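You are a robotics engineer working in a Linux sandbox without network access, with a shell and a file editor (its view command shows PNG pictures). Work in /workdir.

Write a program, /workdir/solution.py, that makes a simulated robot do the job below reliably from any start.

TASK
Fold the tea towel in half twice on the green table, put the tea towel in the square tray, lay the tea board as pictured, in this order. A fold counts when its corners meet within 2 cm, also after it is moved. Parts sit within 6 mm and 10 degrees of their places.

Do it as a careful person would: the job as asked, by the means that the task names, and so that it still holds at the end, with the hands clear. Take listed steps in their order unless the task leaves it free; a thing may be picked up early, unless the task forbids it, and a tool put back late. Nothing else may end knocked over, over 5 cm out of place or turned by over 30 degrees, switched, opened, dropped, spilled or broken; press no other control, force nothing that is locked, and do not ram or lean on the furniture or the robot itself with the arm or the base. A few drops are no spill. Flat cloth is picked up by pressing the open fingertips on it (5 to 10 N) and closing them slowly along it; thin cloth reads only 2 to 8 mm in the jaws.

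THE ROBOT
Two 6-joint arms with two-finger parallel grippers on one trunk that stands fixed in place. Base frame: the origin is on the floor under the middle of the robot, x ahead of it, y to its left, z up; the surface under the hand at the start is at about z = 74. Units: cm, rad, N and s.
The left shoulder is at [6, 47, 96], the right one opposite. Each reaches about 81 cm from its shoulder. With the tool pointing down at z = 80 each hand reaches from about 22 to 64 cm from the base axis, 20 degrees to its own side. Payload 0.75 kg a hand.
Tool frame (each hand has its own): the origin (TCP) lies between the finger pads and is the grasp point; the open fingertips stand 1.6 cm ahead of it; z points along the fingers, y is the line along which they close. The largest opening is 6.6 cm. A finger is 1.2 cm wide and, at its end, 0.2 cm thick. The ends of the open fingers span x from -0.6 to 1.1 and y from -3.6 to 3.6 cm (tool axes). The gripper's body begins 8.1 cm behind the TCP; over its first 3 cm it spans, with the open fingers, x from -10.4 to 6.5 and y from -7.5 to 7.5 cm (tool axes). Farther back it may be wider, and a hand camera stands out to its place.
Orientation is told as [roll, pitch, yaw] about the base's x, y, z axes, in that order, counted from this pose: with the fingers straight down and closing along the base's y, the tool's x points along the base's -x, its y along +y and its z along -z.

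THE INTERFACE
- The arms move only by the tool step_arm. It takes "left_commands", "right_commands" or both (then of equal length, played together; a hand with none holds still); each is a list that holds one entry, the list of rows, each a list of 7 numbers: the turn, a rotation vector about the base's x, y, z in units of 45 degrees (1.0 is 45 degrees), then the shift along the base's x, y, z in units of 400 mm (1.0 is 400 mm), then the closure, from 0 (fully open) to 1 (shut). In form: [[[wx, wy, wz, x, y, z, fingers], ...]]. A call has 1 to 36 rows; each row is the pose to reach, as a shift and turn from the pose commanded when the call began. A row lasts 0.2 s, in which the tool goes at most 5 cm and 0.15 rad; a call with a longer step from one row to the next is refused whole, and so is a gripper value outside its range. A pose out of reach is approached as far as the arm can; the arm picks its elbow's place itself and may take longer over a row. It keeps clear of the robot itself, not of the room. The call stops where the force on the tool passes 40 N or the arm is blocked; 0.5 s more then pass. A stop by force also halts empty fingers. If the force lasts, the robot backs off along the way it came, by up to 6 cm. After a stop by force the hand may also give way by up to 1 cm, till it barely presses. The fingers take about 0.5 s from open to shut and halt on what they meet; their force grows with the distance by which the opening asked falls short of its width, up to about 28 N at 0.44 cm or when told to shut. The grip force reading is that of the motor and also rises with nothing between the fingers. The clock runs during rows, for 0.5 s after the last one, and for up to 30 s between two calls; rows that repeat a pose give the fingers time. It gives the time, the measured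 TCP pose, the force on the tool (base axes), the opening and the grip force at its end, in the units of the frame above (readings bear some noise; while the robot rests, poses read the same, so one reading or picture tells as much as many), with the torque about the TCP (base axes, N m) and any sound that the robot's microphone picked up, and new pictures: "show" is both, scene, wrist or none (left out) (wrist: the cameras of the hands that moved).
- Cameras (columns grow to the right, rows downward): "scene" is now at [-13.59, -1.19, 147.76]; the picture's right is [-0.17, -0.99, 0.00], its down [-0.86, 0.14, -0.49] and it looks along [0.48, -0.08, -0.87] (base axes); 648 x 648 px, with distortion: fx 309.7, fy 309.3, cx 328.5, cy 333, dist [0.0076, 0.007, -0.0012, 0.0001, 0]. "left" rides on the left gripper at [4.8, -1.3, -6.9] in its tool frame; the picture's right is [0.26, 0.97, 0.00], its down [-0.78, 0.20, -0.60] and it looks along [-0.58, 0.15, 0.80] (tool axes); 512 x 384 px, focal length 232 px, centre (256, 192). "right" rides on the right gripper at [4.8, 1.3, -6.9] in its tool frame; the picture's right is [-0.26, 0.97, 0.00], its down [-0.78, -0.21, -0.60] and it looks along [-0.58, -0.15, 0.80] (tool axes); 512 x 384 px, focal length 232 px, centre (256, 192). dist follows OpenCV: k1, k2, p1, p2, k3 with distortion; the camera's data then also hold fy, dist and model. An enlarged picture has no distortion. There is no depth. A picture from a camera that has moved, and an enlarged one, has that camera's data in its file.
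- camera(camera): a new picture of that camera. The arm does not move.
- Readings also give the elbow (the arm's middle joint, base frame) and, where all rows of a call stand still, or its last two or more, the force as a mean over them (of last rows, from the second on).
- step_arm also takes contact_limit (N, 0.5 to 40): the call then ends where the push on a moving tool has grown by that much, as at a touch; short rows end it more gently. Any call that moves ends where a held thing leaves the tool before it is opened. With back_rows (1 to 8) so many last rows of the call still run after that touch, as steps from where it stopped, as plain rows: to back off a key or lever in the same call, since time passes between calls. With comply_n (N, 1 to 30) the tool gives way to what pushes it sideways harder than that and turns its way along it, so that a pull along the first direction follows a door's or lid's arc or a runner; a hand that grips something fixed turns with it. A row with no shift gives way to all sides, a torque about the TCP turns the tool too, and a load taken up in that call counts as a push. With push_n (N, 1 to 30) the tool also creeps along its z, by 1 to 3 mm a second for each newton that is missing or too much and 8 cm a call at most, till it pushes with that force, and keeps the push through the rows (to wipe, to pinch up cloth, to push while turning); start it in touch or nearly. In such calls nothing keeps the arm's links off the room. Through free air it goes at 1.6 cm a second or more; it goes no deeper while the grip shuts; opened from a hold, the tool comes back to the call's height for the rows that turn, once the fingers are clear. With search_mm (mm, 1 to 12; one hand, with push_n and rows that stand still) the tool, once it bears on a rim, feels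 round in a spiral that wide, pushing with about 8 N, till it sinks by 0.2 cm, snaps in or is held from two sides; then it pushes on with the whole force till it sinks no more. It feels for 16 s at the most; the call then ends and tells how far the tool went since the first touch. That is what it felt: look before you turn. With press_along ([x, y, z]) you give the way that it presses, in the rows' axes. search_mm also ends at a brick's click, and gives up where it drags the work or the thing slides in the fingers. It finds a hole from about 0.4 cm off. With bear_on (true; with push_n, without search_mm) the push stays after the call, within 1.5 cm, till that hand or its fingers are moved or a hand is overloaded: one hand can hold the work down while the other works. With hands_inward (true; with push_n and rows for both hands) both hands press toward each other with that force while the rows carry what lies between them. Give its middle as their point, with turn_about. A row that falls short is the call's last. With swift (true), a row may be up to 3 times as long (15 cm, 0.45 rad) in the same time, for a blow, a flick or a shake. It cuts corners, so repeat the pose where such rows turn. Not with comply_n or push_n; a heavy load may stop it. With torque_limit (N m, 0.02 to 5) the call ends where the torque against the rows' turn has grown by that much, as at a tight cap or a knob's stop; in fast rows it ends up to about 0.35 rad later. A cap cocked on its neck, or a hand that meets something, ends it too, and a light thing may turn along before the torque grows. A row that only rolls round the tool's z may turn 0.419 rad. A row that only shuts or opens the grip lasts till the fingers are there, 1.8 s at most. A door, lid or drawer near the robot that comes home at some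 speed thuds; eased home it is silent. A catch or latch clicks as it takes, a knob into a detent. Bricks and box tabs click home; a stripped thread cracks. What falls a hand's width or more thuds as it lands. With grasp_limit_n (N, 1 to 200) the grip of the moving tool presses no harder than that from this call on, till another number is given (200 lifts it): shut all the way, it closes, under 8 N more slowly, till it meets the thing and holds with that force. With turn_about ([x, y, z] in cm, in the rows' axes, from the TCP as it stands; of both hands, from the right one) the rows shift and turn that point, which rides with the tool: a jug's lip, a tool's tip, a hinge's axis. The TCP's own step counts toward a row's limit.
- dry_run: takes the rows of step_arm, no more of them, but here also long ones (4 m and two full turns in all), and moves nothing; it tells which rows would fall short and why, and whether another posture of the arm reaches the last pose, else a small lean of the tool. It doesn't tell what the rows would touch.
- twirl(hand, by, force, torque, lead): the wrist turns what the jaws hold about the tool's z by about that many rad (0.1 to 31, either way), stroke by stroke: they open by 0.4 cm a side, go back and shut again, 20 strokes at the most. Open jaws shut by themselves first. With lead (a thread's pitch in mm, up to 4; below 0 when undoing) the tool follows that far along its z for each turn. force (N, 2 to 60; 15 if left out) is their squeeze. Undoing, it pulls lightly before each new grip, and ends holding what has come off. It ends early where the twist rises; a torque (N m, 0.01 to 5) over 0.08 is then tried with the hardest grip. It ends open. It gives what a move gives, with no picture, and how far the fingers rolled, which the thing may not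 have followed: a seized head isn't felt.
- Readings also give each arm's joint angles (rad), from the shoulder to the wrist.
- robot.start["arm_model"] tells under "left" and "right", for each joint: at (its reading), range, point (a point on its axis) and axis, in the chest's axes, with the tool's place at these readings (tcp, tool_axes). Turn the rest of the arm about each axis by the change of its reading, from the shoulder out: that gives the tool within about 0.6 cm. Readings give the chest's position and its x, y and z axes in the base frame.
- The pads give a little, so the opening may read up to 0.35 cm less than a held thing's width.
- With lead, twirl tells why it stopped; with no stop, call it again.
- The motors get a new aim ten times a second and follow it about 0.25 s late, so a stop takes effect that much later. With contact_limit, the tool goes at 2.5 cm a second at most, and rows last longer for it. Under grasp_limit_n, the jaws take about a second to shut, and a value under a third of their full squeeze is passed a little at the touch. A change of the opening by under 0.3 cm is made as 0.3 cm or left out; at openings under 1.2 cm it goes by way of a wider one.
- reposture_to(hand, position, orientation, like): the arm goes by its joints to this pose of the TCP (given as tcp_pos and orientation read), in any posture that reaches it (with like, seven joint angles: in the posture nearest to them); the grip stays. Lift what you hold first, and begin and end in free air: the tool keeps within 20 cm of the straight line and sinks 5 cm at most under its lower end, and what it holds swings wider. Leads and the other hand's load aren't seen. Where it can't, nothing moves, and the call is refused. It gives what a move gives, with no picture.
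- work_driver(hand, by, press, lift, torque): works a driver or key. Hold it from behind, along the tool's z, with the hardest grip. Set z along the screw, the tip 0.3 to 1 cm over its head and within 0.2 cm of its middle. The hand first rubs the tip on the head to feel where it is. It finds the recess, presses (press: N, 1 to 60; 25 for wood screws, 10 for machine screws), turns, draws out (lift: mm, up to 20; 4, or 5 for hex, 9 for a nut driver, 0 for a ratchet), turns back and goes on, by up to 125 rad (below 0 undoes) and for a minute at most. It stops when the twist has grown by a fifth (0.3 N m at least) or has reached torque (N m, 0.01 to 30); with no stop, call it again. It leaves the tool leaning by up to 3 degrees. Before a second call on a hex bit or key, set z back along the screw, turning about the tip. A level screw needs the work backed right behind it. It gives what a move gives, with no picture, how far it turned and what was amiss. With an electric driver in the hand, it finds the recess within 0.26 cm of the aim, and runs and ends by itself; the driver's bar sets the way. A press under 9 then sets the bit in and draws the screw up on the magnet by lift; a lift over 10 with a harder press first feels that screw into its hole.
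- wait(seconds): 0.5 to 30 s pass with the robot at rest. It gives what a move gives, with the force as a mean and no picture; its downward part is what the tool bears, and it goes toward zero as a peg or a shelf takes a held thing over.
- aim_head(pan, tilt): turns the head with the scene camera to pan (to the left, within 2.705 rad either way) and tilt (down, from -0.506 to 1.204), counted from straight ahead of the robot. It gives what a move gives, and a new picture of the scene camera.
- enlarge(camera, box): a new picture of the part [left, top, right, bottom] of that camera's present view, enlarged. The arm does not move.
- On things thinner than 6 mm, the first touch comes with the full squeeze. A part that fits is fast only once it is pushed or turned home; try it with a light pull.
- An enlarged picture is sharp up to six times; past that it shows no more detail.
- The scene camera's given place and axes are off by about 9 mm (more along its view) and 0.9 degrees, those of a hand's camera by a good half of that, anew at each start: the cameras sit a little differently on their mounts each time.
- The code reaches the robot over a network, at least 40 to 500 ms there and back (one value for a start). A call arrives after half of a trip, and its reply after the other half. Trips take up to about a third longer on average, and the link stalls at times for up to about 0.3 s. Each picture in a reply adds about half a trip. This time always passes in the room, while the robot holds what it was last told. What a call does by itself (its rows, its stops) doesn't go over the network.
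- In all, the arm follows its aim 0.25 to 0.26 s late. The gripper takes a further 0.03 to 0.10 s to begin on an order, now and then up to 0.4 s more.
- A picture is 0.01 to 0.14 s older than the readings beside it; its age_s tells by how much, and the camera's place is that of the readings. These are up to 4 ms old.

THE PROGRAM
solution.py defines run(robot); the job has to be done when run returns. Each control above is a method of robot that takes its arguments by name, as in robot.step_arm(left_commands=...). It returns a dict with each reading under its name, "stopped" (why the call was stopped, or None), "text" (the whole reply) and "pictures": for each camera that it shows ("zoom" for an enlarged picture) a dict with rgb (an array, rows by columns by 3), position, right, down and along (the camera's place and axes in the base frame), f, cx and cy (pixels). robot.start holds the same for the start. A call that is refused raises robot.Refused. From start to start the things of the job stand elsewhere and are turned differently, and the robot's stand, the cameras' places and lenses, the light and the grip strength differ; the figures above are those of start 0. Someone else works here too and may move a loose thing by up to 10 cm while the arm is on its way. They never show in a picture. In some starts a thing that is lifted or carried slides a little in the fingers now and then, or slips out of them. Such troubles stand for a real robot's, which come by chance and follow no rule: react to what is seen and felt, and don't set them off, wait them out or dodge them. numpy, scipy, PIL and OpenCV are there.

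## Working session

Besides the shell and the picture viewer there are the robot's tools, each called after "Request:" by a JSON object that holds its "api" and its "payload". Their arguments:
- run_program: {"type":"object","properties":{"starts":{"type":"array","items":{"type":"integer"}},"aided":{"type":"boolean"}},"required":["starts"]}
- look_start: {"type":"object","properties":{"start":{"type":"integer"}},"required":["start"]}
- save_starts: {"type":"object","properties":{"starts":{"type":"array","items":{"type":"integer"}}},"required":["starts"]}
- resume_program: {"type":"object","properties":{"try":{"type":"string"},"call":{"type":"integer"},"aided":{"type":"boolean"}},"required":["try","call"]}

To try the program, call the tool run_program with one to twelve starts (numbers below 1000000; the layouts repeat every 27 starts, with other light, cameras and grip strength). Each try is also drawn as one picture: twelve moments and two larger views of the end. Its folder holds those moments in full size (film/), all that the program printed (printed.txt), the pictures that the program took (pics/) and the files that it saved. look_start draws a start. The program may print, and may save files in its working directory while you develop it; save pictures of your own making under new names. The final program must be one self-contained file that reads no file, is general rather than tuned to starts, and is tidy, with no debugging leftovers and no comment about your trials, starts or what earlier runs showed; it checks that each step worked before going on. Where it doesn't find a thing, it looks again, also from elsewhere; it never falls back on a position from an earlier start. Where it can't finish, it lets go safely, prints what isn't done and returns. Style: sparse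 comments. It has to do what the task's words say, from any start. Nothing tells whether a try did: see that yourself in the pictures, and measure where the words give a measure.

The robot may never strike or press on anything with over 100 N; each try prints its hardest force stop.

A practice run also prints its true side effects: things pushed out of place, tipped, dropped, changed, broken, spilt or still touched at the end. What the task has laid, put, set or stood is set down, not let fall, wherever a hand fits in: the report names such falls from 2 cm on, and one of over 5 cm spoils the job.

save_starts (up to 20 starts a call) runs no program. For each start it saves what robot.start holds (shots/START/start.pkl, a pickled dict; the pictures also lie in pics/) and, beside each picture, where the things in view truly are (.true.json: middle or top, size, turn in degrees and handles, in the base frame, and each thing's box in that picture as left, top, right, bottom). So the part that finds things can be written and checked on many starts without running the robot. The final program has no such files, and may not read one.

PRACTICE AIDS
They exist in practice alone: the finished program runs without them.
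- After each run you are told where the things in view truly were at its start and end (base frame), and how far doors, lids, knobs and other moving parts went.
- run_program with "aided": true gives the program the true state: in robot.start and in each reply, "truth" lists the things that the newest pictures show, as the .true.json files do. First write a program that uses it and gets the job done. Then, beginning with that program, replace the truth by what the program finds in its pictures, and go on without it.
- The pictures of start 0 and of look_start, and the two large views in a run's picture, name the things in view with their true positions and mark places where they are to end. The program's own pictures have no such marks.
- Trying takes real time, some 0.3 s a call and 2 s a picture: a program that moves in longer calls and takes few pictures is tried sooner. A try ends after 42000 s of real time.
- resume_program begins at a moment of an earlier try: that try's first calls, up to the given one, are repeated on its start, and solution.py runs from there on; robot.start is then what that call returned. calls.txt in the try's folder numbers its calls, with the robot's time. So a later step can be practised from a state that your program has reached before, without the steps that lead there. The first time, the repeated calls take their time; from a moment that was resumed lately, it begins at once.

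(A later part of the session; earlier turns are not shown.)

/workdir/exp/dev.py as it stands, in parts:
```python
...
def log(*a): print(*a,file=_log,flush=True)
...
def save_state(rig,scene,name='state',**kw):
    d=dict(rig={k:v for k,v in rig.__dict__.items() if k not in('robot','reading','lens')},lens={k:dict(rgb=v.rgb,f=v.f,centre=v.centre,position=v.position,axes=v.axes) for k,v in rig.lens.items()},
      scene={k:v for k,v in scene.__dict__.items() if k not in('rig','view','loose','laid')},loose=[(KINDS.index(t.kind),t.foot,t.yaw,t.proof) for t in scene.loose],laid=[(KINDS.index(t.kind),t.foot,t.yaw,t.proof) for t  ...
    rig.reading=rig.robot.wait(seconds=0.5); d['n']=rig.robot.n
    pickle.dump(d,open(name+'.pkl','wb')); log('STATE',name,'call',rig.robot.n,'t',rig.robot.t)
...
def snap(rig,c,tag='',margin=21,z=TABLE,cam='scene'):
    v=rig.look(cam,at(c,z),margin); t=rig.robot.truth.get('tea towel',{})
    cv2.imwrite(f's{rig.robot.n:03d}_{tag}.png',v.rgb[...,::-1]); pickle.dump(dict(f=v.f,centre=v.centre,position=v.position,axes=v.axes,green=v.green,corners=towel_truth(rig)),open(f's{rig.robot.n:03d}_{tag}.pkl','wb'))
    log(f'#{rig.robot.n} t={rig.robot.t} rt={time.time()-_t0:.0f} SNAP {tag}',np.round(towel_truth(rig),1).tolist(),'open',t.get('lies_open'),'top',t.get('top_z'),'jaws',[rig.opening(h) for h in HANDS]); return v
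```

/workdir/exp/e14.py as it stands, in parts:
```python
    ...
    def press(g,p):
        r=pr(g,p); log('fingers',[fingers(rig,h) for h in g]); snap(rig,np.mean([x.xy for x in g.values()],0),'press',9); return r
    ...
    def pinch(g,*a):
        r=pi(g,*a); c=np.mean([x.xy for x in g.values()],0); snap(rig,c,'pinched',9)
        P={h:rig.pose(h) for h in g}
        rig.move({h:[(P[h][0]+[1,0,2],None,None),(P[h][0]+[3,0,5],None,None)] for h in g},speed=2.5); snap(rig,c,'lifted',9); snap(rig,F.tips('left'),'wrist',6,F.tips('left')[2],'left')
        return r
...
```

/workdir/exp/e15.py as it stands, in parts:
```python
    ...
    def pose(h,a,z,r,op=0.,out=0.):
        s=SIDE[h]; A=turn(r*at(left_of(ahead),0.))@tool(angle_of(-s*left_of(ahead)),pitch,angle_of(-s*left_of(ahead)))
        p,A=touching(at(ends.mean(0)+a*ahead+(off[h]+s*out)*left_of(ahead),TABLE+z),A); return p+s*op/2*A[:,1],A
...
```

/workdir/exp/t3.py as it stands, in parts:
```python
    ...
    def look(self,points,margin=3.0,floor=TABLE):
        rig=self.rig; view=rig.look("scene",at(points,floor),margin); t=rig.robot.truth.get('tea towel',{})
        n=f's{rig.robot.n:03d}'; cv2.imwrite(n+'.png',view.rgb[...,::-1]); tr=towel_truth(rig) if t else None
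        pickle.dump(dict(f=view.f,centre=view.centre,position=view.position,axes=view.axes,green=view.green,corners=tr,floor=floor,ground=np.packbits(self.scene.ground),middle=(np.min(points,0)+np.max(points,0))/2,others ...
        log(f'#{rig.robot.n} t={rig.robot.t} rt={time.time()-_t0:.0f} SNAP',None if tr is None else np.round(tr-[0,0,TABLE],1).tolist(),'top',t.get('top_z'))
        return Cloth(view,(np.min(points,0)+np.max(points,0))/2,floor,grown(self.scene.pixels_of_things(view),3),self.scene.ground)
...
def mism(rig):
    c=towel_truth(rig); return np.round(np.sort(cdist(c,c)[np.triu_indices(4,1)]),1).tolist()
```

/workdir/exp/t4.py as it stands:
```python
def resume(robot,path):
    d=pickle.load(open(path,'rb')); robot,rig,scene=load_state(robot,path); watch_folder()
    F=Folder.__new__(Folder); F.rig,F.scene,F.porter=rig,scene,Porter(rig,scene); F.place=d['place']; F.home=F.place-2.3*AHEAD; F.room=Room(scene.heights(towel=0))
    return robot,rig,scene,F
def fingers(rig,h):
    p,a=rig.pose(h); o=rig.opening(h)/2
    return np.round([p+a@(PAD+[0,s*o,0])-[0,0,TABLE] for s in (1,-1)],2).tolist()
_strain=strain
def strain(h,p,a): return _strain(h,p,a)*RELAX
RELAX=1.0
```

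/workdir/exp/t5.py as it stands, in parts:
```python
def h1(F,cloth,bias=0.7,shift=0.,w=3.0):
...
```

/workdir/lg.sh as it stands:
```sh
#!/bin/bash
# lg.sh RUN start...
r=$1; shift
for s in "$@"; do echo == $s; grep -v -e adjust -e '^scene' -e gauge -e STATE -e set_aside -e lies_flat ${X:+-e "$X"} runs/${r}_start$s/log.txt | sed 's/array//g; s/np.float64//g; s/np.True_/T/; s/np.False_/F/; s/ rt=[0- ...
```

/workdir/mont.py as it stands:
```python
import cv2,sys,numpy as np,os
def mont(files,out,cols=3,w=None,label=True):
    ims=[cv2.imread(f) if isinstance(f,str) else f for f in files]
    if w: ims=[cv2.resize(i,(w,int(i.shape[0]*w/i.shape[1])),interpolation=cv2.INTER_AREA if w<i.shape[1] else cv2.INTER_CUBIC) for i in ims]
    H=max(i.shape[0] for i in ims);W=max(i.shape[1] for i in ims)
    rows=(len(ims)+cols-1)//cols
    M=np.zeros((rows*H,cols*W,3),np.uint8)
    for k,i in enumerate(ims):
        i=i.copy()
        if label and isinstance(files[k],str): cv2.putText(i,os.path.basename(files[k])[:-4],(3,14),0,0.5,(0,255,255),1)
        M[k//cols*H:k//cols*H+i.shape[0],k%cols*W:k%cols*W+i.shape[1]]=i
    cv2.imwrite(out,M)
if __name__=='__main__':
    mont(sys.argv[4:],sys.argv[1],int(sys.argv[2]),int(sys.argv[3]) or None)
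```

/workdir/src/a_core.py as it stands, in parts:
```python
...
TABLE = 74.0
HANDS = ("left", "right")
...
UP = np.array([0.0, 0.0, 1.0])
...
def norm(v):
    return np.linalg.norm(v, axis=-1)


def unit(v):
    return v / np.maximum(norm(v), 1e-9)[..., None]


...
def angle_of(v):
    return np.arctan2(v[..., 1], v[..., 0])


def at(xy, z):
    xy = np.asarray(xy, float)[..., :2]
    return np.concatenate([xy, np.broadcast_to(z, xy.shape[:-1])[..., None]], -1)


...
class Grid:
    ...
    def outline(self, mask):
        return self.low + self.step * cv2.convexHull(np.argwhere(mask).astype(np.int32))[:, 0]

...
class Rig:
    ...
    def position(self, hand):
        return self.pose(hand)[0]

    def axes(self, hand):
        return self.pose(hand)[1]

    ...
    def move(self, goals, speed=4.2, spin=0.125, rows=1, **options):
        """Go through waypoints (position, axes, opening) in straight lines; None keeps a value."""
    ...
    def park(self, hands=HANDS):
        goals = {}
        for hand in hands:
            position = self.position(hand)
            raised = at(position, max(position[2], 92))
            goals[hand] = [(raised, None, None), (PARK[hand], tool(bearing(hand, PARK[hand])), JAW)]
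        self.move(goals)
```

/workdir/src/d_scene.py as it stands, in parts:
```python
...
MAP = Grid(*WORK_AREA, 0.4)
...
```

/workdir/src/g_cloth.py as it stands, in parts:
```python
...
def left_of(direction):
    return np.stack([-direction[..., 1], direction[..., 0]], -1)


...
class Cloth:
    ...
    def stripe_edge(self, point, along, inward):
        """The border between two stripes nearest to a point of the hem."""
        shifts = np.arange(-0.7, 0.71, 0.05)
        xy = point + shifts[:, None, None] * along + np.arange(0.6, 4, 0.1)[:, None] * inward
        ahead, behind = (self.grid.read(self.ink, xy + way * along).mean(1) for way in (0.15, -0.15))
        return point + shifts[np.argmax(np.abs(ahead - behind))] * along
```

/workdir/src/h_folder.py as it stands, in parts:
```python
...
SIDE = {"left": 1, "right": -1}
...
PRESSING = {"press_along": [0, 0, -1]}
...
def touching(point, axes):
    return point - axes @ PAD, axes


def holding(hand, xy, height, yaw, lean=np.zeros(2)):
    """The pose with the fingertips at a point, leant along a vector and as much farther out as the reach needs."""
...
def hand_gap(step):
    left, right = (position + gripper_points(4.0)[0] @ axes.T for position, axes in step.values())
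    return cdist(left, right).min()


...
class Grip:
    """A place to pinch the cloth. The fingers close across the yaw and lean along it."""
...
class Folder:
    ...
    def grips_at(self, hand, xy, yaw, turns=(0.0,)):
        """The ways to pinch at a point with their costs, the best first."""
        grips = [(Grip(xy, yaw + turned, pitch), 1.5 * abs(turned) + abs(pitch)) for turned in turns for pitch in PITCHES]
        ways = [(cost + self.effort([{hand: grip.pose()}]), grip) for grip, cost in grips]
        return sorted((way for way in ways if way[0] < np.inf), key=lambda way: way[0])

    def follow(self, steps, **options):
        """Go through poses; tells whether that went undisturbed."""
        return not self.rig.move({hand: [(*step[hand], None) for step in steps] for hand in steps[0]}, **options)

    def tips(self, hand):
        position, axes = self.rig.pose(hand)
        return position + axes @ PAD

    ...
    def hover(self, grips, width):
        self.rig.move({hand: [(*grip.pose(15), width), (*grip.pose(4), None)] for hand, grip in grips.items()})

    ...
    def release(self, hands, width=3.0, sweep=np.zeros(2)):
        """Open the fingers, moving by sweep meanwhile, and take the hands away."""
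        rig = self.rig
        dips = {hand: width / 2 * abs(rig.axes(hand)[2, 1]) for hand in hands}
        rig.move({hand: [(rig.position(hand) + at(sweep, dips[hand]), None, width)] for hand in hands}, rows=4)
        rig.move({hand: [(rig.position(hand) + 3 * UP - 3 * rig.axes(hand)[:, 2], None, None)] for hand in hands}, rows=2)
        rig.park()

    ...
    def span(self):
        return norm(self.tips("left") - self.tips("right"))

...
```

```bash
cd /workdir; cat src/g_cloth.py; cat r.sh; cat build.sh; cat exp/e16.py; cat runs/034_start14/log.txt | head -50
```

```text
# ---------------------------------------------------------------- seeing the towel

TOWEL = 28.5
CHECK = 3.45
PACE = 0.25


def printed(u, v):
    """How dark the checks are at places on the towel, counted from its white corner."""
    first, second = (np.clip(0.5 + (0.775 - np.abs((w + 0.45) % CHECK - CHECK / 2)) / 0.2, 0, 1) for w in (u, v))
    return first + second + 1.2 * first * second


def standardised(samples):
    return unit(samples - samples.mean(-1, keepdims=True))


def patch(along, across, step=0.2):
    return Grid((along[0], across[0]), (along[1] + 0.01, across[1] + 0.01), step).xy.reshape(-1, 2)


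def left_of(direction):
    return np.stack([-direction[..., 1], direction[..., 0]], -1)


def crossing(first, second):
    """Where two lines meet, each given as a point and a normal."""
    return np.linalg.solve([first[1], second[1]], [first[0] @ first[1], second[0] @ second[1]])


class Cloth:
    """The towel seen from above: its outline, counter-clockwise, and where that is hem and corner."""

    def __init__(self, view, centre, floor, others, ground):
        self.grid = grid = Grid(centre[:2] - 30, centre[:2] + 30, 0.1)
        red, light, blue = np.moveaxis(grid.rectify(view, view.levels, floor + 0.1), -1, 0)
        self.ink = blue - red - light
        self.mask = towel_patch(view, grid, others, ground[MAP.index(grid.xy)], floor + 0.1)
        if not self.mask.any():
            raise Trouble("the towel is not in sight")
        contours = cv2.findContours(np.uint8(self.mask.T), cv2.RETR_EXTERNAL, cv2.CHAIN_APPROX_NONE)[0]
        points = grid.low + grid.step * max(contours, key=len)[::-1, 0]
        points = ndimage.gaussian_filter1d(points, 1.5, axis=0, mode="wrap")
        way = np.cumsum(norm(points - np.roll(points, 1, 0)))
        self.outline = np.stack([np.interp(np.arange(way[0], way[-1], PACE), way, v) for v in points.T], 1)
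        self.tangents = unit(ndimage.gaussian_filter1d(self.outline, 1 / PACE, axis=0, order=1, mode="wrap"))
        self.middle = grid.xy[self.mask].mean(0)

    def likeness(self, origins, directions, points, patterns):
        """How well patches laid at origins along directions match each pattern, at best over small turns and shifts."""
        best = -1.0
        for angle in (-0.14, -0.07, 0.0, 0.07, 0.14):
            along = heading(angle_of(directions) + angle)[:, None]
            for shift in (-0.15, 0.0, 0.15):
                xy = origins[:, None] + points[:, :1] * along + (points[:, 1:] + shift) * left_of(along)
                seen = sample(self.ink, (xy - self.grid.low)[..., ::-1] / self.grid.step)
                best = np.maximum(best, standardised(seen) @ standardised(patterns).T)
        return best

    @cached_property
    def hems(self):
        """For each point of the outline, its likeness to the towel's white hem and to its blue one."""
        points = patch((-1.9, 1.9), (0.15, 2.95))
        u, v = points.T
        patterns = [printed(u + phase, depth) for depth in (v, TOWEL - v) for phase in np.arange(16) * CHECK / 16]
        return self.likeness(self.outline, self.tangents, points, np.array(patterns)).reshape(-1, 2, 16).max(-1)

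    @cached_property
    def tips(self):
        """The outline's sharp points as (index, turn of the outline there, likeness to a corner of the towel)."""
        arm = int(2.2 / PACE)
        onward, back = (unit(np.roll(self.outline, -k, 0) - self.outline) for k in (arm, -arm))
        bend = wrap(angle_of(onward) - angle_of(-back))
        index = np.flatnonzero((bend > 0.7) & (bend == ndimage.maximum_filter1d(bend, 2 * arm + 1, mode="wrap")))
        points = patch((0.15, 3.0), (0.15, 3.0))
        u, v = points.T
        patterns = np.array([printed(a, b) for a in (u, TOWEL - u) for b in (v, TOWEL - v)])
        along = heading(angle_of(onward + back)[index] - np.pi / 4)
        match = np.max([self.likeness(self.outline[index] + shift * along, along, points, patterns)
                        for shift in (-0.3, -0.15, 0.0)], (0, 2))
        return list(zip(index, bend[index], match))

    def pairs(self):
        """Pairs of outline points to lift the towel by, the best first: (worth, first, second, known to be taut).

        Points on a hem are better than points on a fold, and best if they lie on the same hem.
        """
        count, likeness, kind = len(self.outline), self.hems.max(1), self.hems.argmax(1)
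        corners, tips = (np.array([index for index, _, match in self.tips if match > least], int) for least in (0.9, 0.72))
        cramped = 4 - np.min(cdist(self.outline, self.outline[tips]), 1, initial=4)
        first, second = np.mgrid[:count:2, :count:2].reshape(2, -1)
        chord, steps = self.outline[second] - self.outline[first], (second - first) % count
        length, hem = norm(chord), np.clip((likeness - 0.72) / 0.18, 0, 1)
        askew = sum(np.abs(wrap(angle_of(self.tangents[index]) - angle_of(chord))) for index in (first, second))
        hemmed = np.cumsum(np.tile(likeness > 0.85, 2)) * PACE
        hemmed = hemmed[first + steps] - hemmed[first]
        same = ((kind[first] == kind[second]) & (steps * PACE < 27)
                & np.all((corners - first[:, None]) % count > steps[:, None], 1))
        straight = np.clip(1.2 - askew, 0, 1)
        alone = 5 * hem - 1.2 * cramped
        worth = (0.5 * np.minimum(length, 41 - length) + alone[first] + alone[second]
                 + same * hem[first] * hem[second] * (3 + straight * (5 + 0.3 * np.minimum(hemmed, 20))))
        worth[(length < 9) | (length > 26) | (2 * steps > count)] = -np.inf
        taut = same & (straight == 1) & (hemmed > length - 2)
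        while worth.max(initial=-np.inf) > -np.inf:
            best = np.argmax(worth)
            yield worth[best], first[best], second[best], taut[best]
            worth[np.abs(first - first[best]) + np.abs(second - second[best]) < 2.5 / PACE] = -np.inf

    def side(self, outward, low=-0.35, high=0.35):
        """A line along part of the side that faces a direction, as a point and its outward normal."""
        ahead, aside = self.outline @ outward, self.outline @ left_of(outward)
        share = (aside - aside.min()) / np.ptp(aside) - 0.5
        facing = (share > low) & (share < high) & (self.tangents @ left_of(outward) > 0.7)
        points = self.outline[facing & (ahead > np.max(ahead[facing], initial=-np.inf) - 3)]
        if len(points) < 6:
            raise Trouble("the towel has no straight side")
        dx, dy, x, y = cv2.fitLine(np.float32(points), cv2.DIST_L1, 0, 0.01, 0.01)[:, 0].astype(float)
        normal = np.array([dy, -dx])
        return np.array([x, y]), normal * np.sign(normal @ outward)

    @cached_property
    def corners(self):
        """Where the four sides meet: near left, near right, far right, far left."""
        yaw = wrap(4 * enclosing_box(self.outline)[0][2]) / 4
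        sides = [self.side(heading(yaw + quarter * np.pi / 2)) for quarter in (1, 2, 3, 0)]
        return np.array([crossing(sides[k], sides[(k + 1) % 4]) for k in range(4)])

    def flaws(self, width, length):
        """How far the sides differ from a rectangle's, how far the outline strays, and the worst lack at a corner."""
        corners = self.corners
        sides = np.roll(corners, -1, 0) - corners
        inside = np.min([(self.outline - corner) @ left_of(unit(side)) for corner, side in zip(corners, sides)], 0)
        lack = [norm(self.outline - corner).min() for corner in corners]
        return norm(sides) - [width, length, width, length], np.abs(inside).max(), max(lack)

    def stripe_edge(self, point, along, inward):
        """The border between two stripes nearest to a point of the hem."""
        shifts = np.arange(-0.7, 0.71, 0.05)
        xy = point + shifts[:, None, None] * along + np.arange(0.6, 4, 0.1)[:, None] * inward
        ahead, behind = (self.grid.read(self.ink, xy + way * along).mean(1) for way in (0.15, -0.15))
        return point + shifts[np.argmax(np.abs(ahead - behind))] * along
#!/bin/bash
# show the newest run: log + montage of snaps
d=$(ls -d runs/[0-9]* | sort | tail -1); n=$(basename $d); date +%H:%M; ./lg.sh ${n%_start*} ${n#*_start}; python3 mont.py pics/a.png ${1:-3} ${2:-450} $(ls $d/s[0-9]*.png | tail -n +${3:-2})
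#!/bin/bash
# build.sh            -> final; build.sh exp/eN.py -> with dev hooks
cd /workdir
if [ -z "$1" ]; then cat src/*.py > solution.py; else cat src/*.py exp/dev.py "$@" > solution.py; fi
python3 -c "import ast;ast.parse(open('solution.py').read())"
SRC='/workdir/runs/026_start14/st5.pkl'
def run(robot):
    robot,rig,scene,F=resume(robot,SRC)
    cl=F.look(MAP.outline(scene.towel))
    try:
        h1(F,cl,1.2); cl=F.prepare(); print(mism(rig)); save_state(rig,scene,'h1',place=F.place)
        h2(F,cl,0.1,1.3); print(mism(rig))
    except Exception: log(traceback.format_exc()); print('crash')
TRIAL 41 5.5 9 12 1.2 0.5
#173 t=321.6 rt=312 SNAP up [[28.6, 7.6, 74.1], [53.2, 7.6, 74.1], [52.0, 8.6, 74.1], [28.7, 7.7, 74.2]] open 0.47 top 78.0 jaws [0.85, 6.35]
#177 t=326.5 rt=342 SNAP back [[27.0, 6.2, 74.1], [55.1, 6.0, 74.1], [54.3, 7.0, 74.1], [27.1, 6.3, 74.2]] open 0.51 top 75.4 jaws [5.54, 6.35]
TRIAL 34 4.5 14 8 1.2 0.0
#184 t=341.3 rt=449 SNAP up [[28.0, 7.0, 74.1], [54.9, 6.1, 74.1], [53.9, 7.4, 74.1], [29.5, 7.1, 74.4]] open 0.48 top 77.8 jaws [0.23, 6.35]
#188 t=346.7 rt=497 SNAP back [[26.9, 6.6, 74.1], [54.9, 6.1, 74.1], [53.8, 7.3, 74.1], [27.1, 6.0, 74.3]] open 0.51 top 75.5 jaws [4.46, 6.35]
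TRIAL 48 4.5 3 8 1.2 0.0
#195 t=362.0 rt=606 SNAP up [[28.2, 7.3, 74.1], [55.2, 7.0, 74.1], [49.9, 7.7, 74.3], [28.2, 6.7, 74.3]] open 0.48 top 79.1 jaws [0.23, 6.35]
#199 t=366.6 rt=639 SNAP back [[28.2, 7.3, 74.1], [54.2, 7.3, 74.1], [52.8, 8.0, 74.2], [28.2, 6.7, 74.3]] open 0.49 top 76.8 jaws [4.48, 6.35]
#201 t=370.7 rt=649 SNAP end [[28.2, 7.3, 74.1], [54.2, 7.3, 74.1], [52.8, 8.0, 74.2], [28.2, 6.7, 74.3]] open 0.49 top 76.8 jaws [6.59, 6.35]
```

```bash
cd /workdir; cat > exp/t6.py <<'EOF'
def h2(F,cloth,edge=1.2,fold=1.8,bias=0.0,w=5.5,pitch=0.5,push=9,rows=12,look=True):
    rig=F.rig; near_left, near_right, far_right, far_left = cloth.corners
    across = unit(near_right + far_right - near_left - far_left); ahead=left_of(across); grips={}
    for hand, near, far,d in (("left", near_left, far_left,edge), ("right", near_right, far_right,fold)):
        inward = SIDE[hand] * across
        middle = cloth.stripe_edge((near + far) / 2, unit(far - near), inward)
        rim=cloth.outline[np.argmin(norm(cloth.outline-middle))]; middle=middle+((rim-middle)@inward)*inward; log(hand,'middle',middle,(near+far)/2)
        grips[hand]=Grip(middle+d*inward+bias*ahead,angle_of(inward),pitch)
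    c=(grips['left'].xy+grips['right'].xy)/2
    F.hover(grips,w); F.press(grips,push); log('pushed',[F.tips(h)-at(grips[h].xy,TABLE) for h in HANDS])
    rig.move({hand: [(None, None, 0.0)] for hand in grips},rows=rows, push_n=push, grasp_limit_n=200, **PRESSING); log('shut',[F.tips(h)-at(grips[h].xy,TABLE) for h in HANDS])
    half=norm(F.tips('left')-F.tips('right'))/2
    def step(a,z): return {h:holding(h,c+a*ahead-s*half*across,z,grips[h].yaw,grips[h].lean) for h,s in SIDE.items()}
    F.follow([step(0,3),step(0,5)],speed=2); snap(rig,grips['left'].xy,'up',8,TABLE+3,'left')
    F.follow([step(0,11),step(0,16),step(-8,16),step(-8,16),step(-8,16)],speed=2.5); snap(rig,c-8*ahead,'hang',12,TABLE+8)
    F.follow([step(a+1.5,z) for a,z in ((-8,13),(-2,8.5),(3,4),(6.5,1.7),(6.6,1.0))],speed=1.5); snap(rig,c,'laid',12)
    F.release(HANDS); snap(rig,c,'done',11)
EOF
cat > exp/e18.py <<'EOF'
SRC='/workdir/runs/032_start14/h1.pkl'
def run(robot):
    robot,rig,scene,F=resume(robot,SRC)
    try:
        cl=F.look(MAP.outline(scene.towel)); h2(F,cl); print(mism(rig)); save_state(rig,scene,'h2',place=F.place)
    except Exception: log(traceback.format_exc()); print('crash')
EOF
./build.sh exp/t3.py exp/t4.py exp/t6.py exp/e18.py
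```

```text
(no output)
```

Request:
{"api": "resume_program", "payload": {"try": "032_start14", "call": 166, "aided": true}}

```text
start 14: the program ran to its end; ended at 341 s after 17 calls; force stops 0; side effects: none; picture: runs/035_start14/film.png
truly, at the start (base frame, cm): tea towel middle [50.2, -4.2, 75.9], its own corners [[45.4, 4.7, 74.1], [46.4, -7.1, 74.1], [57.8, -11.8, 74.1], [59.2, 6.2, 74.1]], 34% lying open; green table top [58.8, 25.0, 74.0], turned 90.0 degrees; basket top [56.6, 32.5, 74.5], turned -88.0 degrees; bamboo tea board middle [43.8, -33.5, 75.1], turned -90.0 degrees; cup stand middle [32.3, 32.2, 74.6], turned -50.0 degrees; celadon cup middle [33.9, 41.7, 76.0], turned 36.0 degrees; cup stand middle [35.4, 7.7, 74.6], turned -57.0 degrees; celadon cup middle [41.1, 33.1, 76.0], turned -87.0 degrees; cup stand middle [28.7, 20.9, 74.6], turned -93.0 degrees; celadon cup middle [50.2, 12.7, 76.0], turned 129.0 degrees; small clay pot middle [72.6, -35.0, 76.8], turned 148.0 degrees; steel infuser middle [64.6, 11.3, 75.8], turned 162.0 degrees; clay lid middle [51.5, -14.4, 75.5], turned 83.0 degrees; square tray middle [56.6, 32.5, 75.5], turned -88.0 degrees; thumb nut middle [35.8, 48.0, 74.5], turned -90.0 degrees; circuit board middle [43.8, 50.5, 75.0], turned -90.0 degrees
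truly, at the end (base frame, cm): tea towel middle [44.6, -0.2, 74.6], its own corners [[37.3, 7.1, 74.1], [37.6, 4.4, 74.1], [39.3, 6.8, 74.1], [38.5, 7.6, 74.3]], 27% lying open; green table top [58.8, 25.0, 74.0], turned 90.0 degrees; basket top [56.6, 32.5, 74.5], turned -88.0 degrees; bamboo tea board middle [43.8, -33.5, 75.1], turned -90.0 degrees; cup stand middle [32.3, 32.2, 74.6], turned -50.0 degrees; celadon cup middle [33.9, 41.7, 76.0], turned 36.0 degrees; cup stand middle [36.4, 23.7, 74.6], turned -47.0 degrees; celadon cup middle [41.1, 33.1, 76.0], turned -87.0 degrees; cup stand middle [28.7, 20.9, 74.6], turned -93.0 degrees; celadon cup middle [41.6, 40.5, 76.0], turned 129.0 degrees; small clay pot middle [72.6, -35.0, 76.8], turned 148.0 degrees; steel infuser middle [64.6, 11.3, 75.8], turned 162.0 degrees; clay lid middle [63.5, -40.7, 75.5], turned 54.0 degrees; thumb nut middle [30.8, 48.0, 74.5], turned -90.0 degrees; thumb nut middle [35.8, 48.0, 74.5], turned -90.0 degrees; thumb nut middle [30.8, 53.0, 74.5], turned -90.0 degrees
[1.1, 1.3, 2.0, 2.7, 2.9, 3.3]
```

```bash
cd /workdir; ./r.sh 2 650 2
```

```text
06:05
== 14
#167 t=309.9 SNAP [[26.4, 6.2, 0.1], [55.0, 6.0, 0.1], [55.0, 6.4, 0.2], [26.5, 6.3, 0.2]] top 75.0
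left middle [40.93 6.71] [41.03 6.7 ]
right middle [40.97 -7.49] [41.07 -7.5 ]
pushed [([ 0.05, -0.25, 0.36]), ([0.39, 0.42, 0.39])]
shut [([ 0.23, -0.39, 0.42]), ([0.71, 0.74, 0.4 ])]
#174 t=324.8 SNAP up [[29.2, 7.4, 74.1], [51.4, 6.0, 74.1], [50.8, 6.5, 74.1], [30.5, 7.8, 74.2]] open 0.4 top 79.8 jaws [0.38, 0.86]
#176 t=327.8 SNAP hang [[31.5, 6.8, 76.7], [33.1, 5.0, 76.4], [33.1, 6.5, 77.8], [31.1, 7.9, 79.1]] open 0.09 top 91.3 jaws [0.38, 0.85]
#178 t=332.0 SNAP laid [[36.8, 7.2, 74.1], [37.0, 4.4, 74.1], [38.7, 6.8, 74.1], [38.1, 7.7, 74.2]] open 0.25 top 77.4 jaws [0.38, 0.85]
#182 t=339.6 SNAP done [[36.6, 7.1, 74.1], [36.9, 4.4, 74.1], [38.6, 6.8, 74.1], [37.8, 7.6, 74.3]] open 0.27 top 76.6 jaws [6.61, 6.35]
```

View /workdir/pics/a.png

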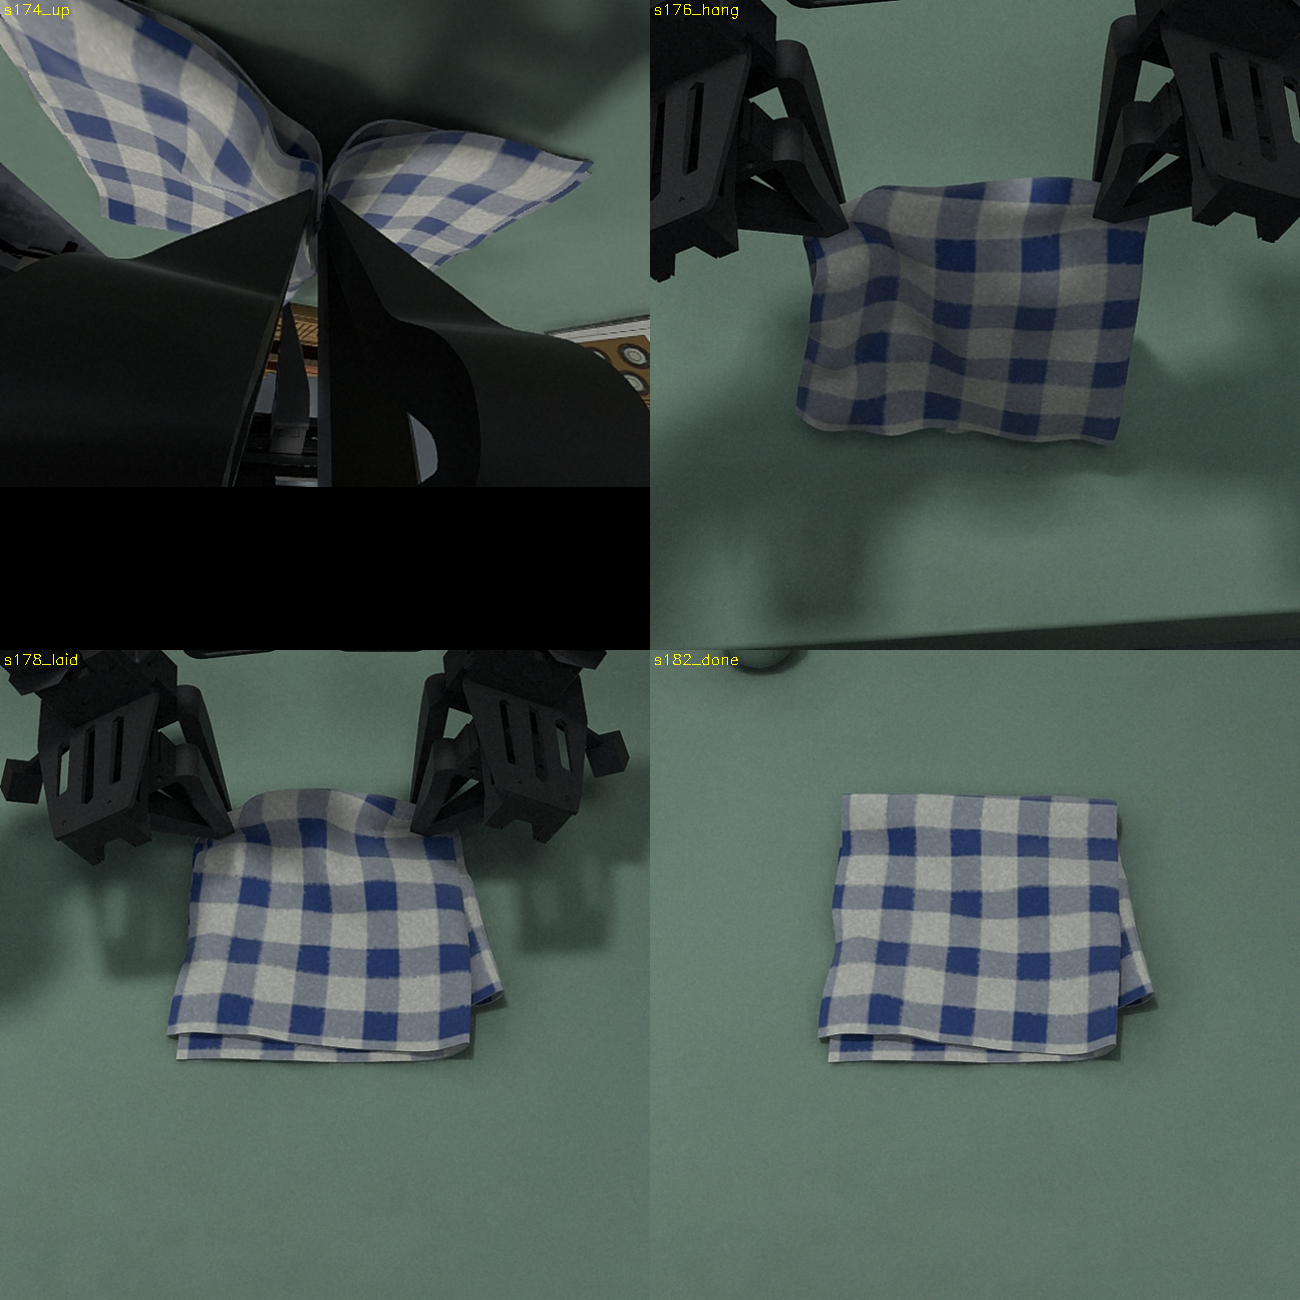

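```bash
cd /workdir
cat > exp/t6.py <<'EOF'
def mid_grips(cloth,edge=1.2,fold=1.6,bias=0.,pitch=.5):
    near_left, near_right, far_right, far_left = cloth.corners
    across = unit(near_right + far_right - near_left - far_left); ahead=left_of(across); grips={}
    for hand, near, far,d in (("left", near_left, far_left,edge), ("right", near_right, far_right,fold)):
        inward = SIDE[hand] * across
        middle = cloth.stripe_edge((near + far) / 2, unit(far - near), inward)
        rim=cloth.outline[np.argmin(norm(cloth.outline-middle))]; middle=middle+((rim-middle)@inward)*inward; log(hand,'middle',middle,(near+far)/2)
        grips[hand]=Grip(middle+d*inward+bias*ahead,angle_of(inward),pitch)
    return grips,across,ahead
def h2(F,cloth,w=6.6,push=9,rows=12,slack=0.3,**k):
    rig=F.rig; grips,across,ahead=mid_grips(cloth,**k)
    c=(grips['left'].xy+grips['right'].xy)/2
    F.hover(grips,w); F.press(grips,push); log('pushed',[F.tips(h)-at(grips[h].xy,TABLE) for h in HANDS])
    rig.move({hand: [(None, None, 0.0)] for hand in grips},rows=rows, push_n=push, grasp_limit_n=200, **PRESSING); log('shut',[F.tips(h)-at(grips[h].xy,TABLE) for h in HANDS])
    half=norm(grips['left'].xy-grips['right'].xy)/2-slack
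    def step(a,z): return {h:holding(h,c+a*ahead-s*half*across,z,grips[h].yaw,grips[h].lean) for h,s in SIDE.items()}
    F.follow([step(0,3),step(0,4)],speed=2); snap(rig,c,'up',14,TABLE); log('span',F.span(),2*half)
    F.follow([step(0,10),step(0,15),step(-8,15),step(-8,15),step(-8,15)],speed=2.5); snap(rig,c-8*ahead,'hang',12,TABLE+8); log('span',F.span(),2*half)
    F.follow([step(a+1.5,z) for a,z in ((-8,12),(-2.5,7.5),(2,3.5),(5,1.7),(5.1,1.0))],speed=1.5); snap(rig,c,'laid',12)
    F.release(HANDS); snap(rig,c,'done',11)
EOF
./build.sh exp/t3.py exp/t4.py exp/t6.py exp/e18.py
```

```text
(no output)
```

Request:
{"api": "resume_program", "payload": {"try": "032_start14", "call": 166, "aided": true}}

```text
start 14: the program ran to its end; ended at 344 s after 17 calls; force stops 0; side effects: none; picture: runs/036_start14/film.png
truly, at the start (base frame, cm): tea towel middle [50.2, -4.2, 75.9], its own corners [[45.4, 4.7, 74.1], [46.4, -7.1, 74.1], [57.8, -11.8, 74.1], [59.2, 6.2, 74.1]], 34% lying open; green table top [58.8, 25.0, 74.0], turned 90.0 degrees; basket top [56.6, 32.5, 74.5], turned -88.0 degrees; bamboo tea board middle [43.8, -33.5, 75.1], turned -90.0 degrees; cup stand middle [32.3, 32.2, 74.6], turned -50.0 degrees; celadon cup middle [33.9, 41.7, 76.0], turned 36.0 degrees; cup stand middle [35.4, 7.7, 74.6], turned -57.0 degrees; celadon cup middle [41.1, 33.1, 76.0], turned -87.0 degrees; cup stand middle [28.7, 20.9, 74.6], turned -93.0 degrees; celadon cup middle [50.2, 12.7, 76.0], turned 129.0 degrees; small clay pot middle [72.6, -35.0, 76.8], turned 148.0 degrees; steel infuser middle [64.6, 11.3, 75.8], turned 162.0 degrees; clay lid middle [51.5, -14.4, 75.5], turned 83.0 degrees; square tray middle [56.6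, 32.5, 75.5], turned -88.0 degrees; thumb nut middle [35.8, 48.0, 74.5], turned -90.0 degrees; circuit board middle [43.8, 50.5, 75.0], turned -90.0 degrees
truly, at the end (base frame, cm): tea towel middle [44.1, -0.1, 74.5], its own corners [[36.8, 6.7, 74.1], [36.2, 5.0, 74.1], [39.0, 6.8, 74.1], [36.8, 6.6, 74.3]], 26% lying open; green table top [58.8, 25.0, 74.0], turned 90.0 degrees; basket top [56.6, 32.5, 74.5], turned -88.0 degrees; bamboo tea board middle [43.8, -33.5, 75.1], turned -90.0 degrees; cup stand middle [32.3, 32.2, 74.6], turned -50.0 degrees; celadon cup middle [33.9, 41.7, 76.0], turned 36.0 degrees; cup stand middle [36.4, 23.7, 74.6], turned -47.0 degrees; celadon cup middle [41.1, 33.1, 76.0], turned -87.0 degrees; cup stand middle [28.7, 20.9, 74.6], turned -93.0 degrees; celadon cup middle [41.6, 40.5, 76.0], turned 129.0 degrees; small clay pot middle [72.6, -35.0, 76.8], turned 148.0 degrees; steel infuser middle [64.6, 11.3, 75.8], turned 162.0 degrees; clay lid middle [63.5, -40.7, 75.5], turned 54.0 degrees; thumb nut middle [30.8, 48.0, 74.5], turned -90.0 degrees; thumb nut middle [35.8, 48.0, 74.5], turned -90.0 degrees; thumb nut middle [30.8, 53.0, 74.5], turned -90.0 degrees
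[0.2, 1.7, 1.8, 2.2, 2.2, 3.3]
```

```bash
cd /workdir; ./r.sh 2 600 2
```

```text
06:10
== 14
#167 t=309.9 SNAP [[26.4, 6.2, 0.1], [55.0, 6.0, 0.1], [55.0, 6.4, 0.2], [26.5, 6.3, 0.2]] top 75.0
left middle [40.93 6.71] [41.03 6.7 ]
right middle [40.97 -7.49] [41.07 -7.5 ]
pushed [([ 0.28, -0.52, 0.38]), ([0.26, 0.31, 0.38])]
shut [([ 0.32, -0.87, 0.37]), ([0.57, 0.54, 0.38])]
#174 t=328.1 SNAP up [[29.3, 6.6, 74.1], [51.8, 5.7, 74.1], [51.1, 6.4, 74.1], [29.4, 6.6, 74.3]] open 0.39 top 79.6 jaws [0.43, 0.47]
span 11.37448243316161 10.795659871058115
#176 t=331.1 SNAP hang [[31.3, 6.5, 76.8], [33.0, 5.2, 75.3], [33.2, 6.5, 76.8], [30.9, 6.4, 77.2]] open 0.06 top 90.8 jaws [0.43, 0.47]
span 11.41889621894513 10.795659871058115
#178 t=335.1 SNAP laid [[36.3, 6.7, 74.1], [35.7, 5.0, 74.1], [38.5, 6.8, 74.1], [36.1, 6.6, 74.2]] open 0.23 top 77.8 jaws [0.43, 0.47]
#182 t=342.4 SNAP done [[36.1, 6.7, 74.1], [35.5, 5.0, 74.1], [38.3, 6.8, 74.1], [36.1, 6.6, 74.3]] open 0.26 top 76.9 jaws [6.39, 6.43]
```

View /workdir/pics/a.png

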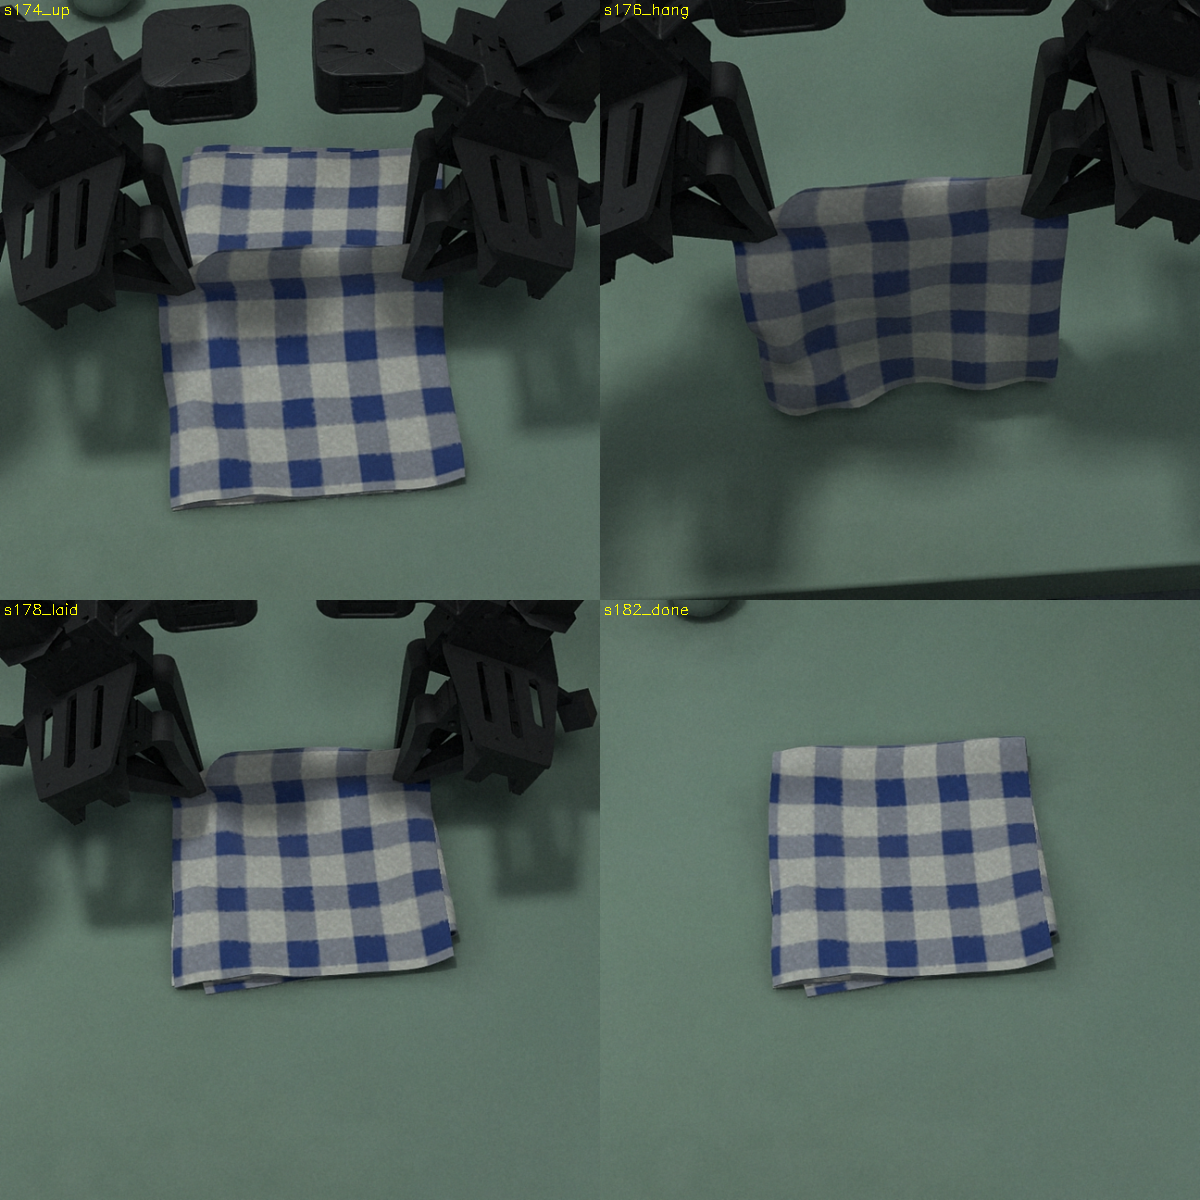

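```bash
cd /workdir
cat >> exp/t6.py <<'EOF'
def h2e(F,cloth,inside=2.2,w=3.6,bias=0.,rbias=0.,out=.75,wr=3.5):
    rig=F.rig; grips,across,ahead=mid_grips(cloth,edge=inside-w/2,fold=1.6)
    yaw=angle_of(ahead); L=Grip(grips['left'].xy+bias*ahead,yaw,0.1,-0.09); R=grips['right']; R.xy=R.xy+rbias*ahead
    F.pinch({'left':L},w,8.0,w/2*across); log('left',fingers(rig,'left'))
    lt=L.xy+w/2*across
    def left(xy,z,t): return touching(at(xy,TABLE+z),Grip(xy,yaw,0.1,-t).pose()[1])
    F.follow([{'left':left(lt,0.8,.3)},{'left':left(lt,0.8,out)}],speed=2); snap(rig,lt,'edge',9)
    log('gap',hand_gap({'left':left(lt,.8,out),'right':R.pose()}),hand_gap({'left':left(lt,.8,out),'right':R.pose(4)}))
    F.pinch({'right':R},wr)
    rt=R.xy-0.2*across
    def step(a,z,t=out): return {'left':left(lt+a*ahead,z+1.6,t),'right':holding('right',rt+a*ahead,z,R.yaw,R.lean)}
    c=(lt+rt)/2
    log('strain',[round(strain('left',*step(a,z,t)['left']),2) for a,z,t in ((0,3,out),(-8,15,1.1),(8,1,out))])
    F.follow([step(0,2),step(0,4)],speed=2); snap(rig,c,'up',14,TABLE)
    F.follow([step(0,10,1.0),step(0,15.5,1.1),step(-8,15.5,1.1),step(-8,15.5,1.1),step(-8,15.5,1.1)],speed=2.5); snap(rig,c-8*ahead,'hang',12,TABLE+8)
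    F.follow([step(a+1.5,z,t) for a,z,t in ((-8,12.5,1.1),(-2,8,1.05),(3,3.8,.9),(6.5,1.5,out),(6.6,0.7,out))],speed=1.5); snap(rig,c,'laid',12)
    rig.move({'left':[(rig.position('left')+.3*UP,None,2.0)],'right':[(None,None,3.0)]},rows=4)
    rig.move({'left':[(rig.position('left')-4*across+1*UP,None,None),(rig.position('left')-7*across+5*UP,None,None)],'right':[(rig.position('right')+3*UP-3*rig.axes('right')[:,2],None,None)]*2},speed=2)
    rig.park(); snap(rig,c,'done',11)
def t4(F,cloth):
    rig=F.rig; near_left, near_right, far_right, far_left = cloth.corners
    d=unit(near_left-far_right); xy=far_right+3.2*d
    cost,g=F.grips_at('left',xy,angle_of(-d),(0.,))[0]; log('t4',g)
    F.pinch({'left':g},3.6,8.)
    def step(a,z): return {'left':holding('left',xy+a*d,z,g.yaw,g.lean)}
    F.follow([step(0.5,3),step(4,11),step(10,20),step(16,20),step(16,20),step(16,20)],speed=2.5); snap(rig,xy+16*d,'hang4',12,TABLE+10)
    F.follow([step(16,17),step(12,14),step(6,9),step(1,4),step(-1,1.5),step(-1,.8)],speed=1.5); snap(rig,xy+7*d,'laid4',12)
    F.release(['left']); snap(rig,xy+7*d,'done4',12)
EOF
cat > exp/e18.py <<'EOF'
SRC='/workdir/runs/032_start14/h1.pkl'
def run(robot):
    robot,rig,scene,F=resume(robot,SRC)
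    try:
        cl=F.look(MAP.outline(scene.towel)); h2e(F,cl,bias=-0.5); print(mism(rig)); save_state(rig,scene,'h2',place=F.place)
        t4(F,F.look(MAP.outline(scene.towel))); print(mism(rig))
    except Exception: log(traceback.format_exc()); print('crash')
EOF
./build.sh exp/t3.py exp/t4.py exp/t6.py exp/e18.py
```

```text
(no output)
```

Request:
{"api": "resume_program", "payload": {"try": "032_start14", "call": 166, "aided": true}}

```text
start 14: the program ran to its end; ended at 343 s after 20 calls; force stops 0; side effects: te towel is still touched; picture: runs/037_start14/film.png
truly, at the start (base frame, cm): tea towel middle [50.2, -4.2, 75.9], its own corners [[45.4, 4.7, 74.1], [46.4, -7.1, 74.1], [57.8, -11.8, 74.1], [59.2, 6.2, 74.1]], 34% lying open; green table top [58.8, 25.0, 74.0], turned 90.0 degrees; basket top [56.6, 32.5, 74.5], turned -88.0 degrees; bamboo tea board middle [43.8, -33.5, 75.1], turned -90.0 degrees; cup stand middle [32.3, 32.2, 74.6], turned -50.0 degrees; celadon cup middle [33.9, 41.7, 76.0], turned 36.0 degrees; cup stand middle [35.4, 7.7, 74.6], turned -57.0 degrees; celadon cup middle [41.1, 33.1, 76.0], turned -87.0 degrees; cup stand middle [28.7, 20.9, 74.6], turned -93.0 degrees; celadon cup middle [50.2, 12.7, 76.0], turned 129.0 degrees; small clay pot middle [72.6, -35.0, 76.8], turned 148.0 degrees; steel infuser middle [64.6, 11.3, 75.8], turned 162.0 degrees; clay lid middle [51.5, -14.4, 75.5], turned 83.0 degrees; square tray middle [56.6, 32.5, 75.5], turned -88.0 degrees; thumb nut middle [35.8, 48.0, 74.5], turned -90.0 degrees; circuit board middle [43.8, 50.5, 75.0], turned -90.0 degrees
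truly, at the end (base frame, cm): tea towel middle [44.0, -1.8, 75.0], its own corners [[35.9, 0.9, 74.1], [38.8, 3.2, 74.3], [40.0, 4.6, 74.1], [36.2, 6.5, 74.1]], 29% lying open; green table top [58.8, 25.0, 74.0], turned 90.0 degrees; basket top [56.6, 32.5, 74.5], turned -88.0 degrees; bamboo tea board middle [43.8, -33.5, 75.1], turned -90.0 degrees; cup stand middle [32.3, 32.2, 74.6], turned -50.0 degrees; celadon cup middle [33.9, 41.7, 76.0], turned 36.0 degrees; cup stand middle [36.4, 23.7, 74.6], turned -47.0 degrees; celadon cup middle [41.1, 33.1, 76.0], turned -87.0 degrees; cup stand middle [28.7, 20.9, 74.6], turned -93.0 degrees; celadon cup middle [41.6, 40.5, 76.0], turned 129.0 degrees; small clay pot middle [72.6, -35.0, 76.8], turned 148.0 degrees; steel infuser middle [64.6, 11.3, 75.8], turned 162.0 degrees; square tray middle [56.6, 32.5, 75.5], turned -88.0 degrees; tea set leaflet middle [81.7, 5.4, 87.3], turned -89.0 degrees; thumb nut middle [35.8, 48.0, 74.5], turned -90.0 degrees; orange fuse middle [52.3, 50.5, 75.1], turned -90.0 degrees
crash
```

```bash
cd /workdir; ./r.sh 3 480 2
```

```text
06:19
== 14
#167 t=309.9 SNAP [[26.4, 6.2, 0.1], [55.0, 6.0, 0.1], [55.0, 6.4, 0.2], [26.5, 6.3, 0.2]] top 75.0
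left middle [40.93 6.71] [41.03 6.7 ]
right middle [40.97 -7.49] [41.07 -7.5 ]
#172 t=319.4 pinch True [('left', ([40.44, 6.31]), 0, 6, 'tip-aim', ([ 0.44, -1.93, 0.18]), 0.16)]
left [[40.87, 4.46, 0.17], [40.88, 4.3, 0.19]]
#174 t=321.2 SNAP edge [[26.3, 6.3, 74.1], [53.7, 6.2, 74.1], [53.4, 6.6, 74.1], [26.8, 6.5, 74.3]] open 0.49 top 75.8 jaws [0.14, 6.35]
gap 6.59471551689101 8.240365683345358
#179 t=332.3 pinch True [('right', ([40.97, -5.89]), 90, 29, 'tip-aim', ([0.58, 0.45, 0.43]), 0.22)]
strain [(0.55), (1.56), (0.16)]
#181 t=333.5 SNAP up [[26.4, 5.6, 74.2], [52.5, 3.3, 74.1], [52.4, 3.8, 74.1], [28.1, 7.0, 74.1]] open 0.42 top 79.5 jaws [0.14, 0.22]
#183 t=336.7 SNAP hang [[31.2, 3.9, 74.1], [34.1, 2.9, 76.5], [34.9, 4.2, 77.1], [31.2, 8.5, 79.8]] open 0.12 top 91.2 jaws [0.13, 0.22]
#185 t=340.9 SNAP laid [[35.2, 0.8, 74.1], [38.1, 3.1, 74.4], [39.3, 4.5, 74.5], [35.9, 6.5, 74.1]] open 0.27 top 77.6 jaws [0.13, 0.22]
Traceback (most recent call last):
 File "solution.py", line 2105, in run
 cl=F.look(MAP.outline(scene.towel)); h2e(F,cl,bias=-0.5); print(mism(rig)); save_state(rig,scene,'h2',place=F.place)
 ~~~^^^^^^^^^^^^^^^^
 File "solution.py", line 2090, in h2e
 rig.move({'left':[(rig.position('left')-4*across+1*UP,None,None),(rig.position('left')-7*across+5*UP,None,None)],'right':[(rig.position('right')+3*UP-3*rig.axes('right')[:,2],None,None)]*2},speed=2)
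 ~~~~~~~~~~~~~~~~~~~~^~~~~~~~~
ValueError: operands could not be broadcast together with shapes (3,) (2,) 
```

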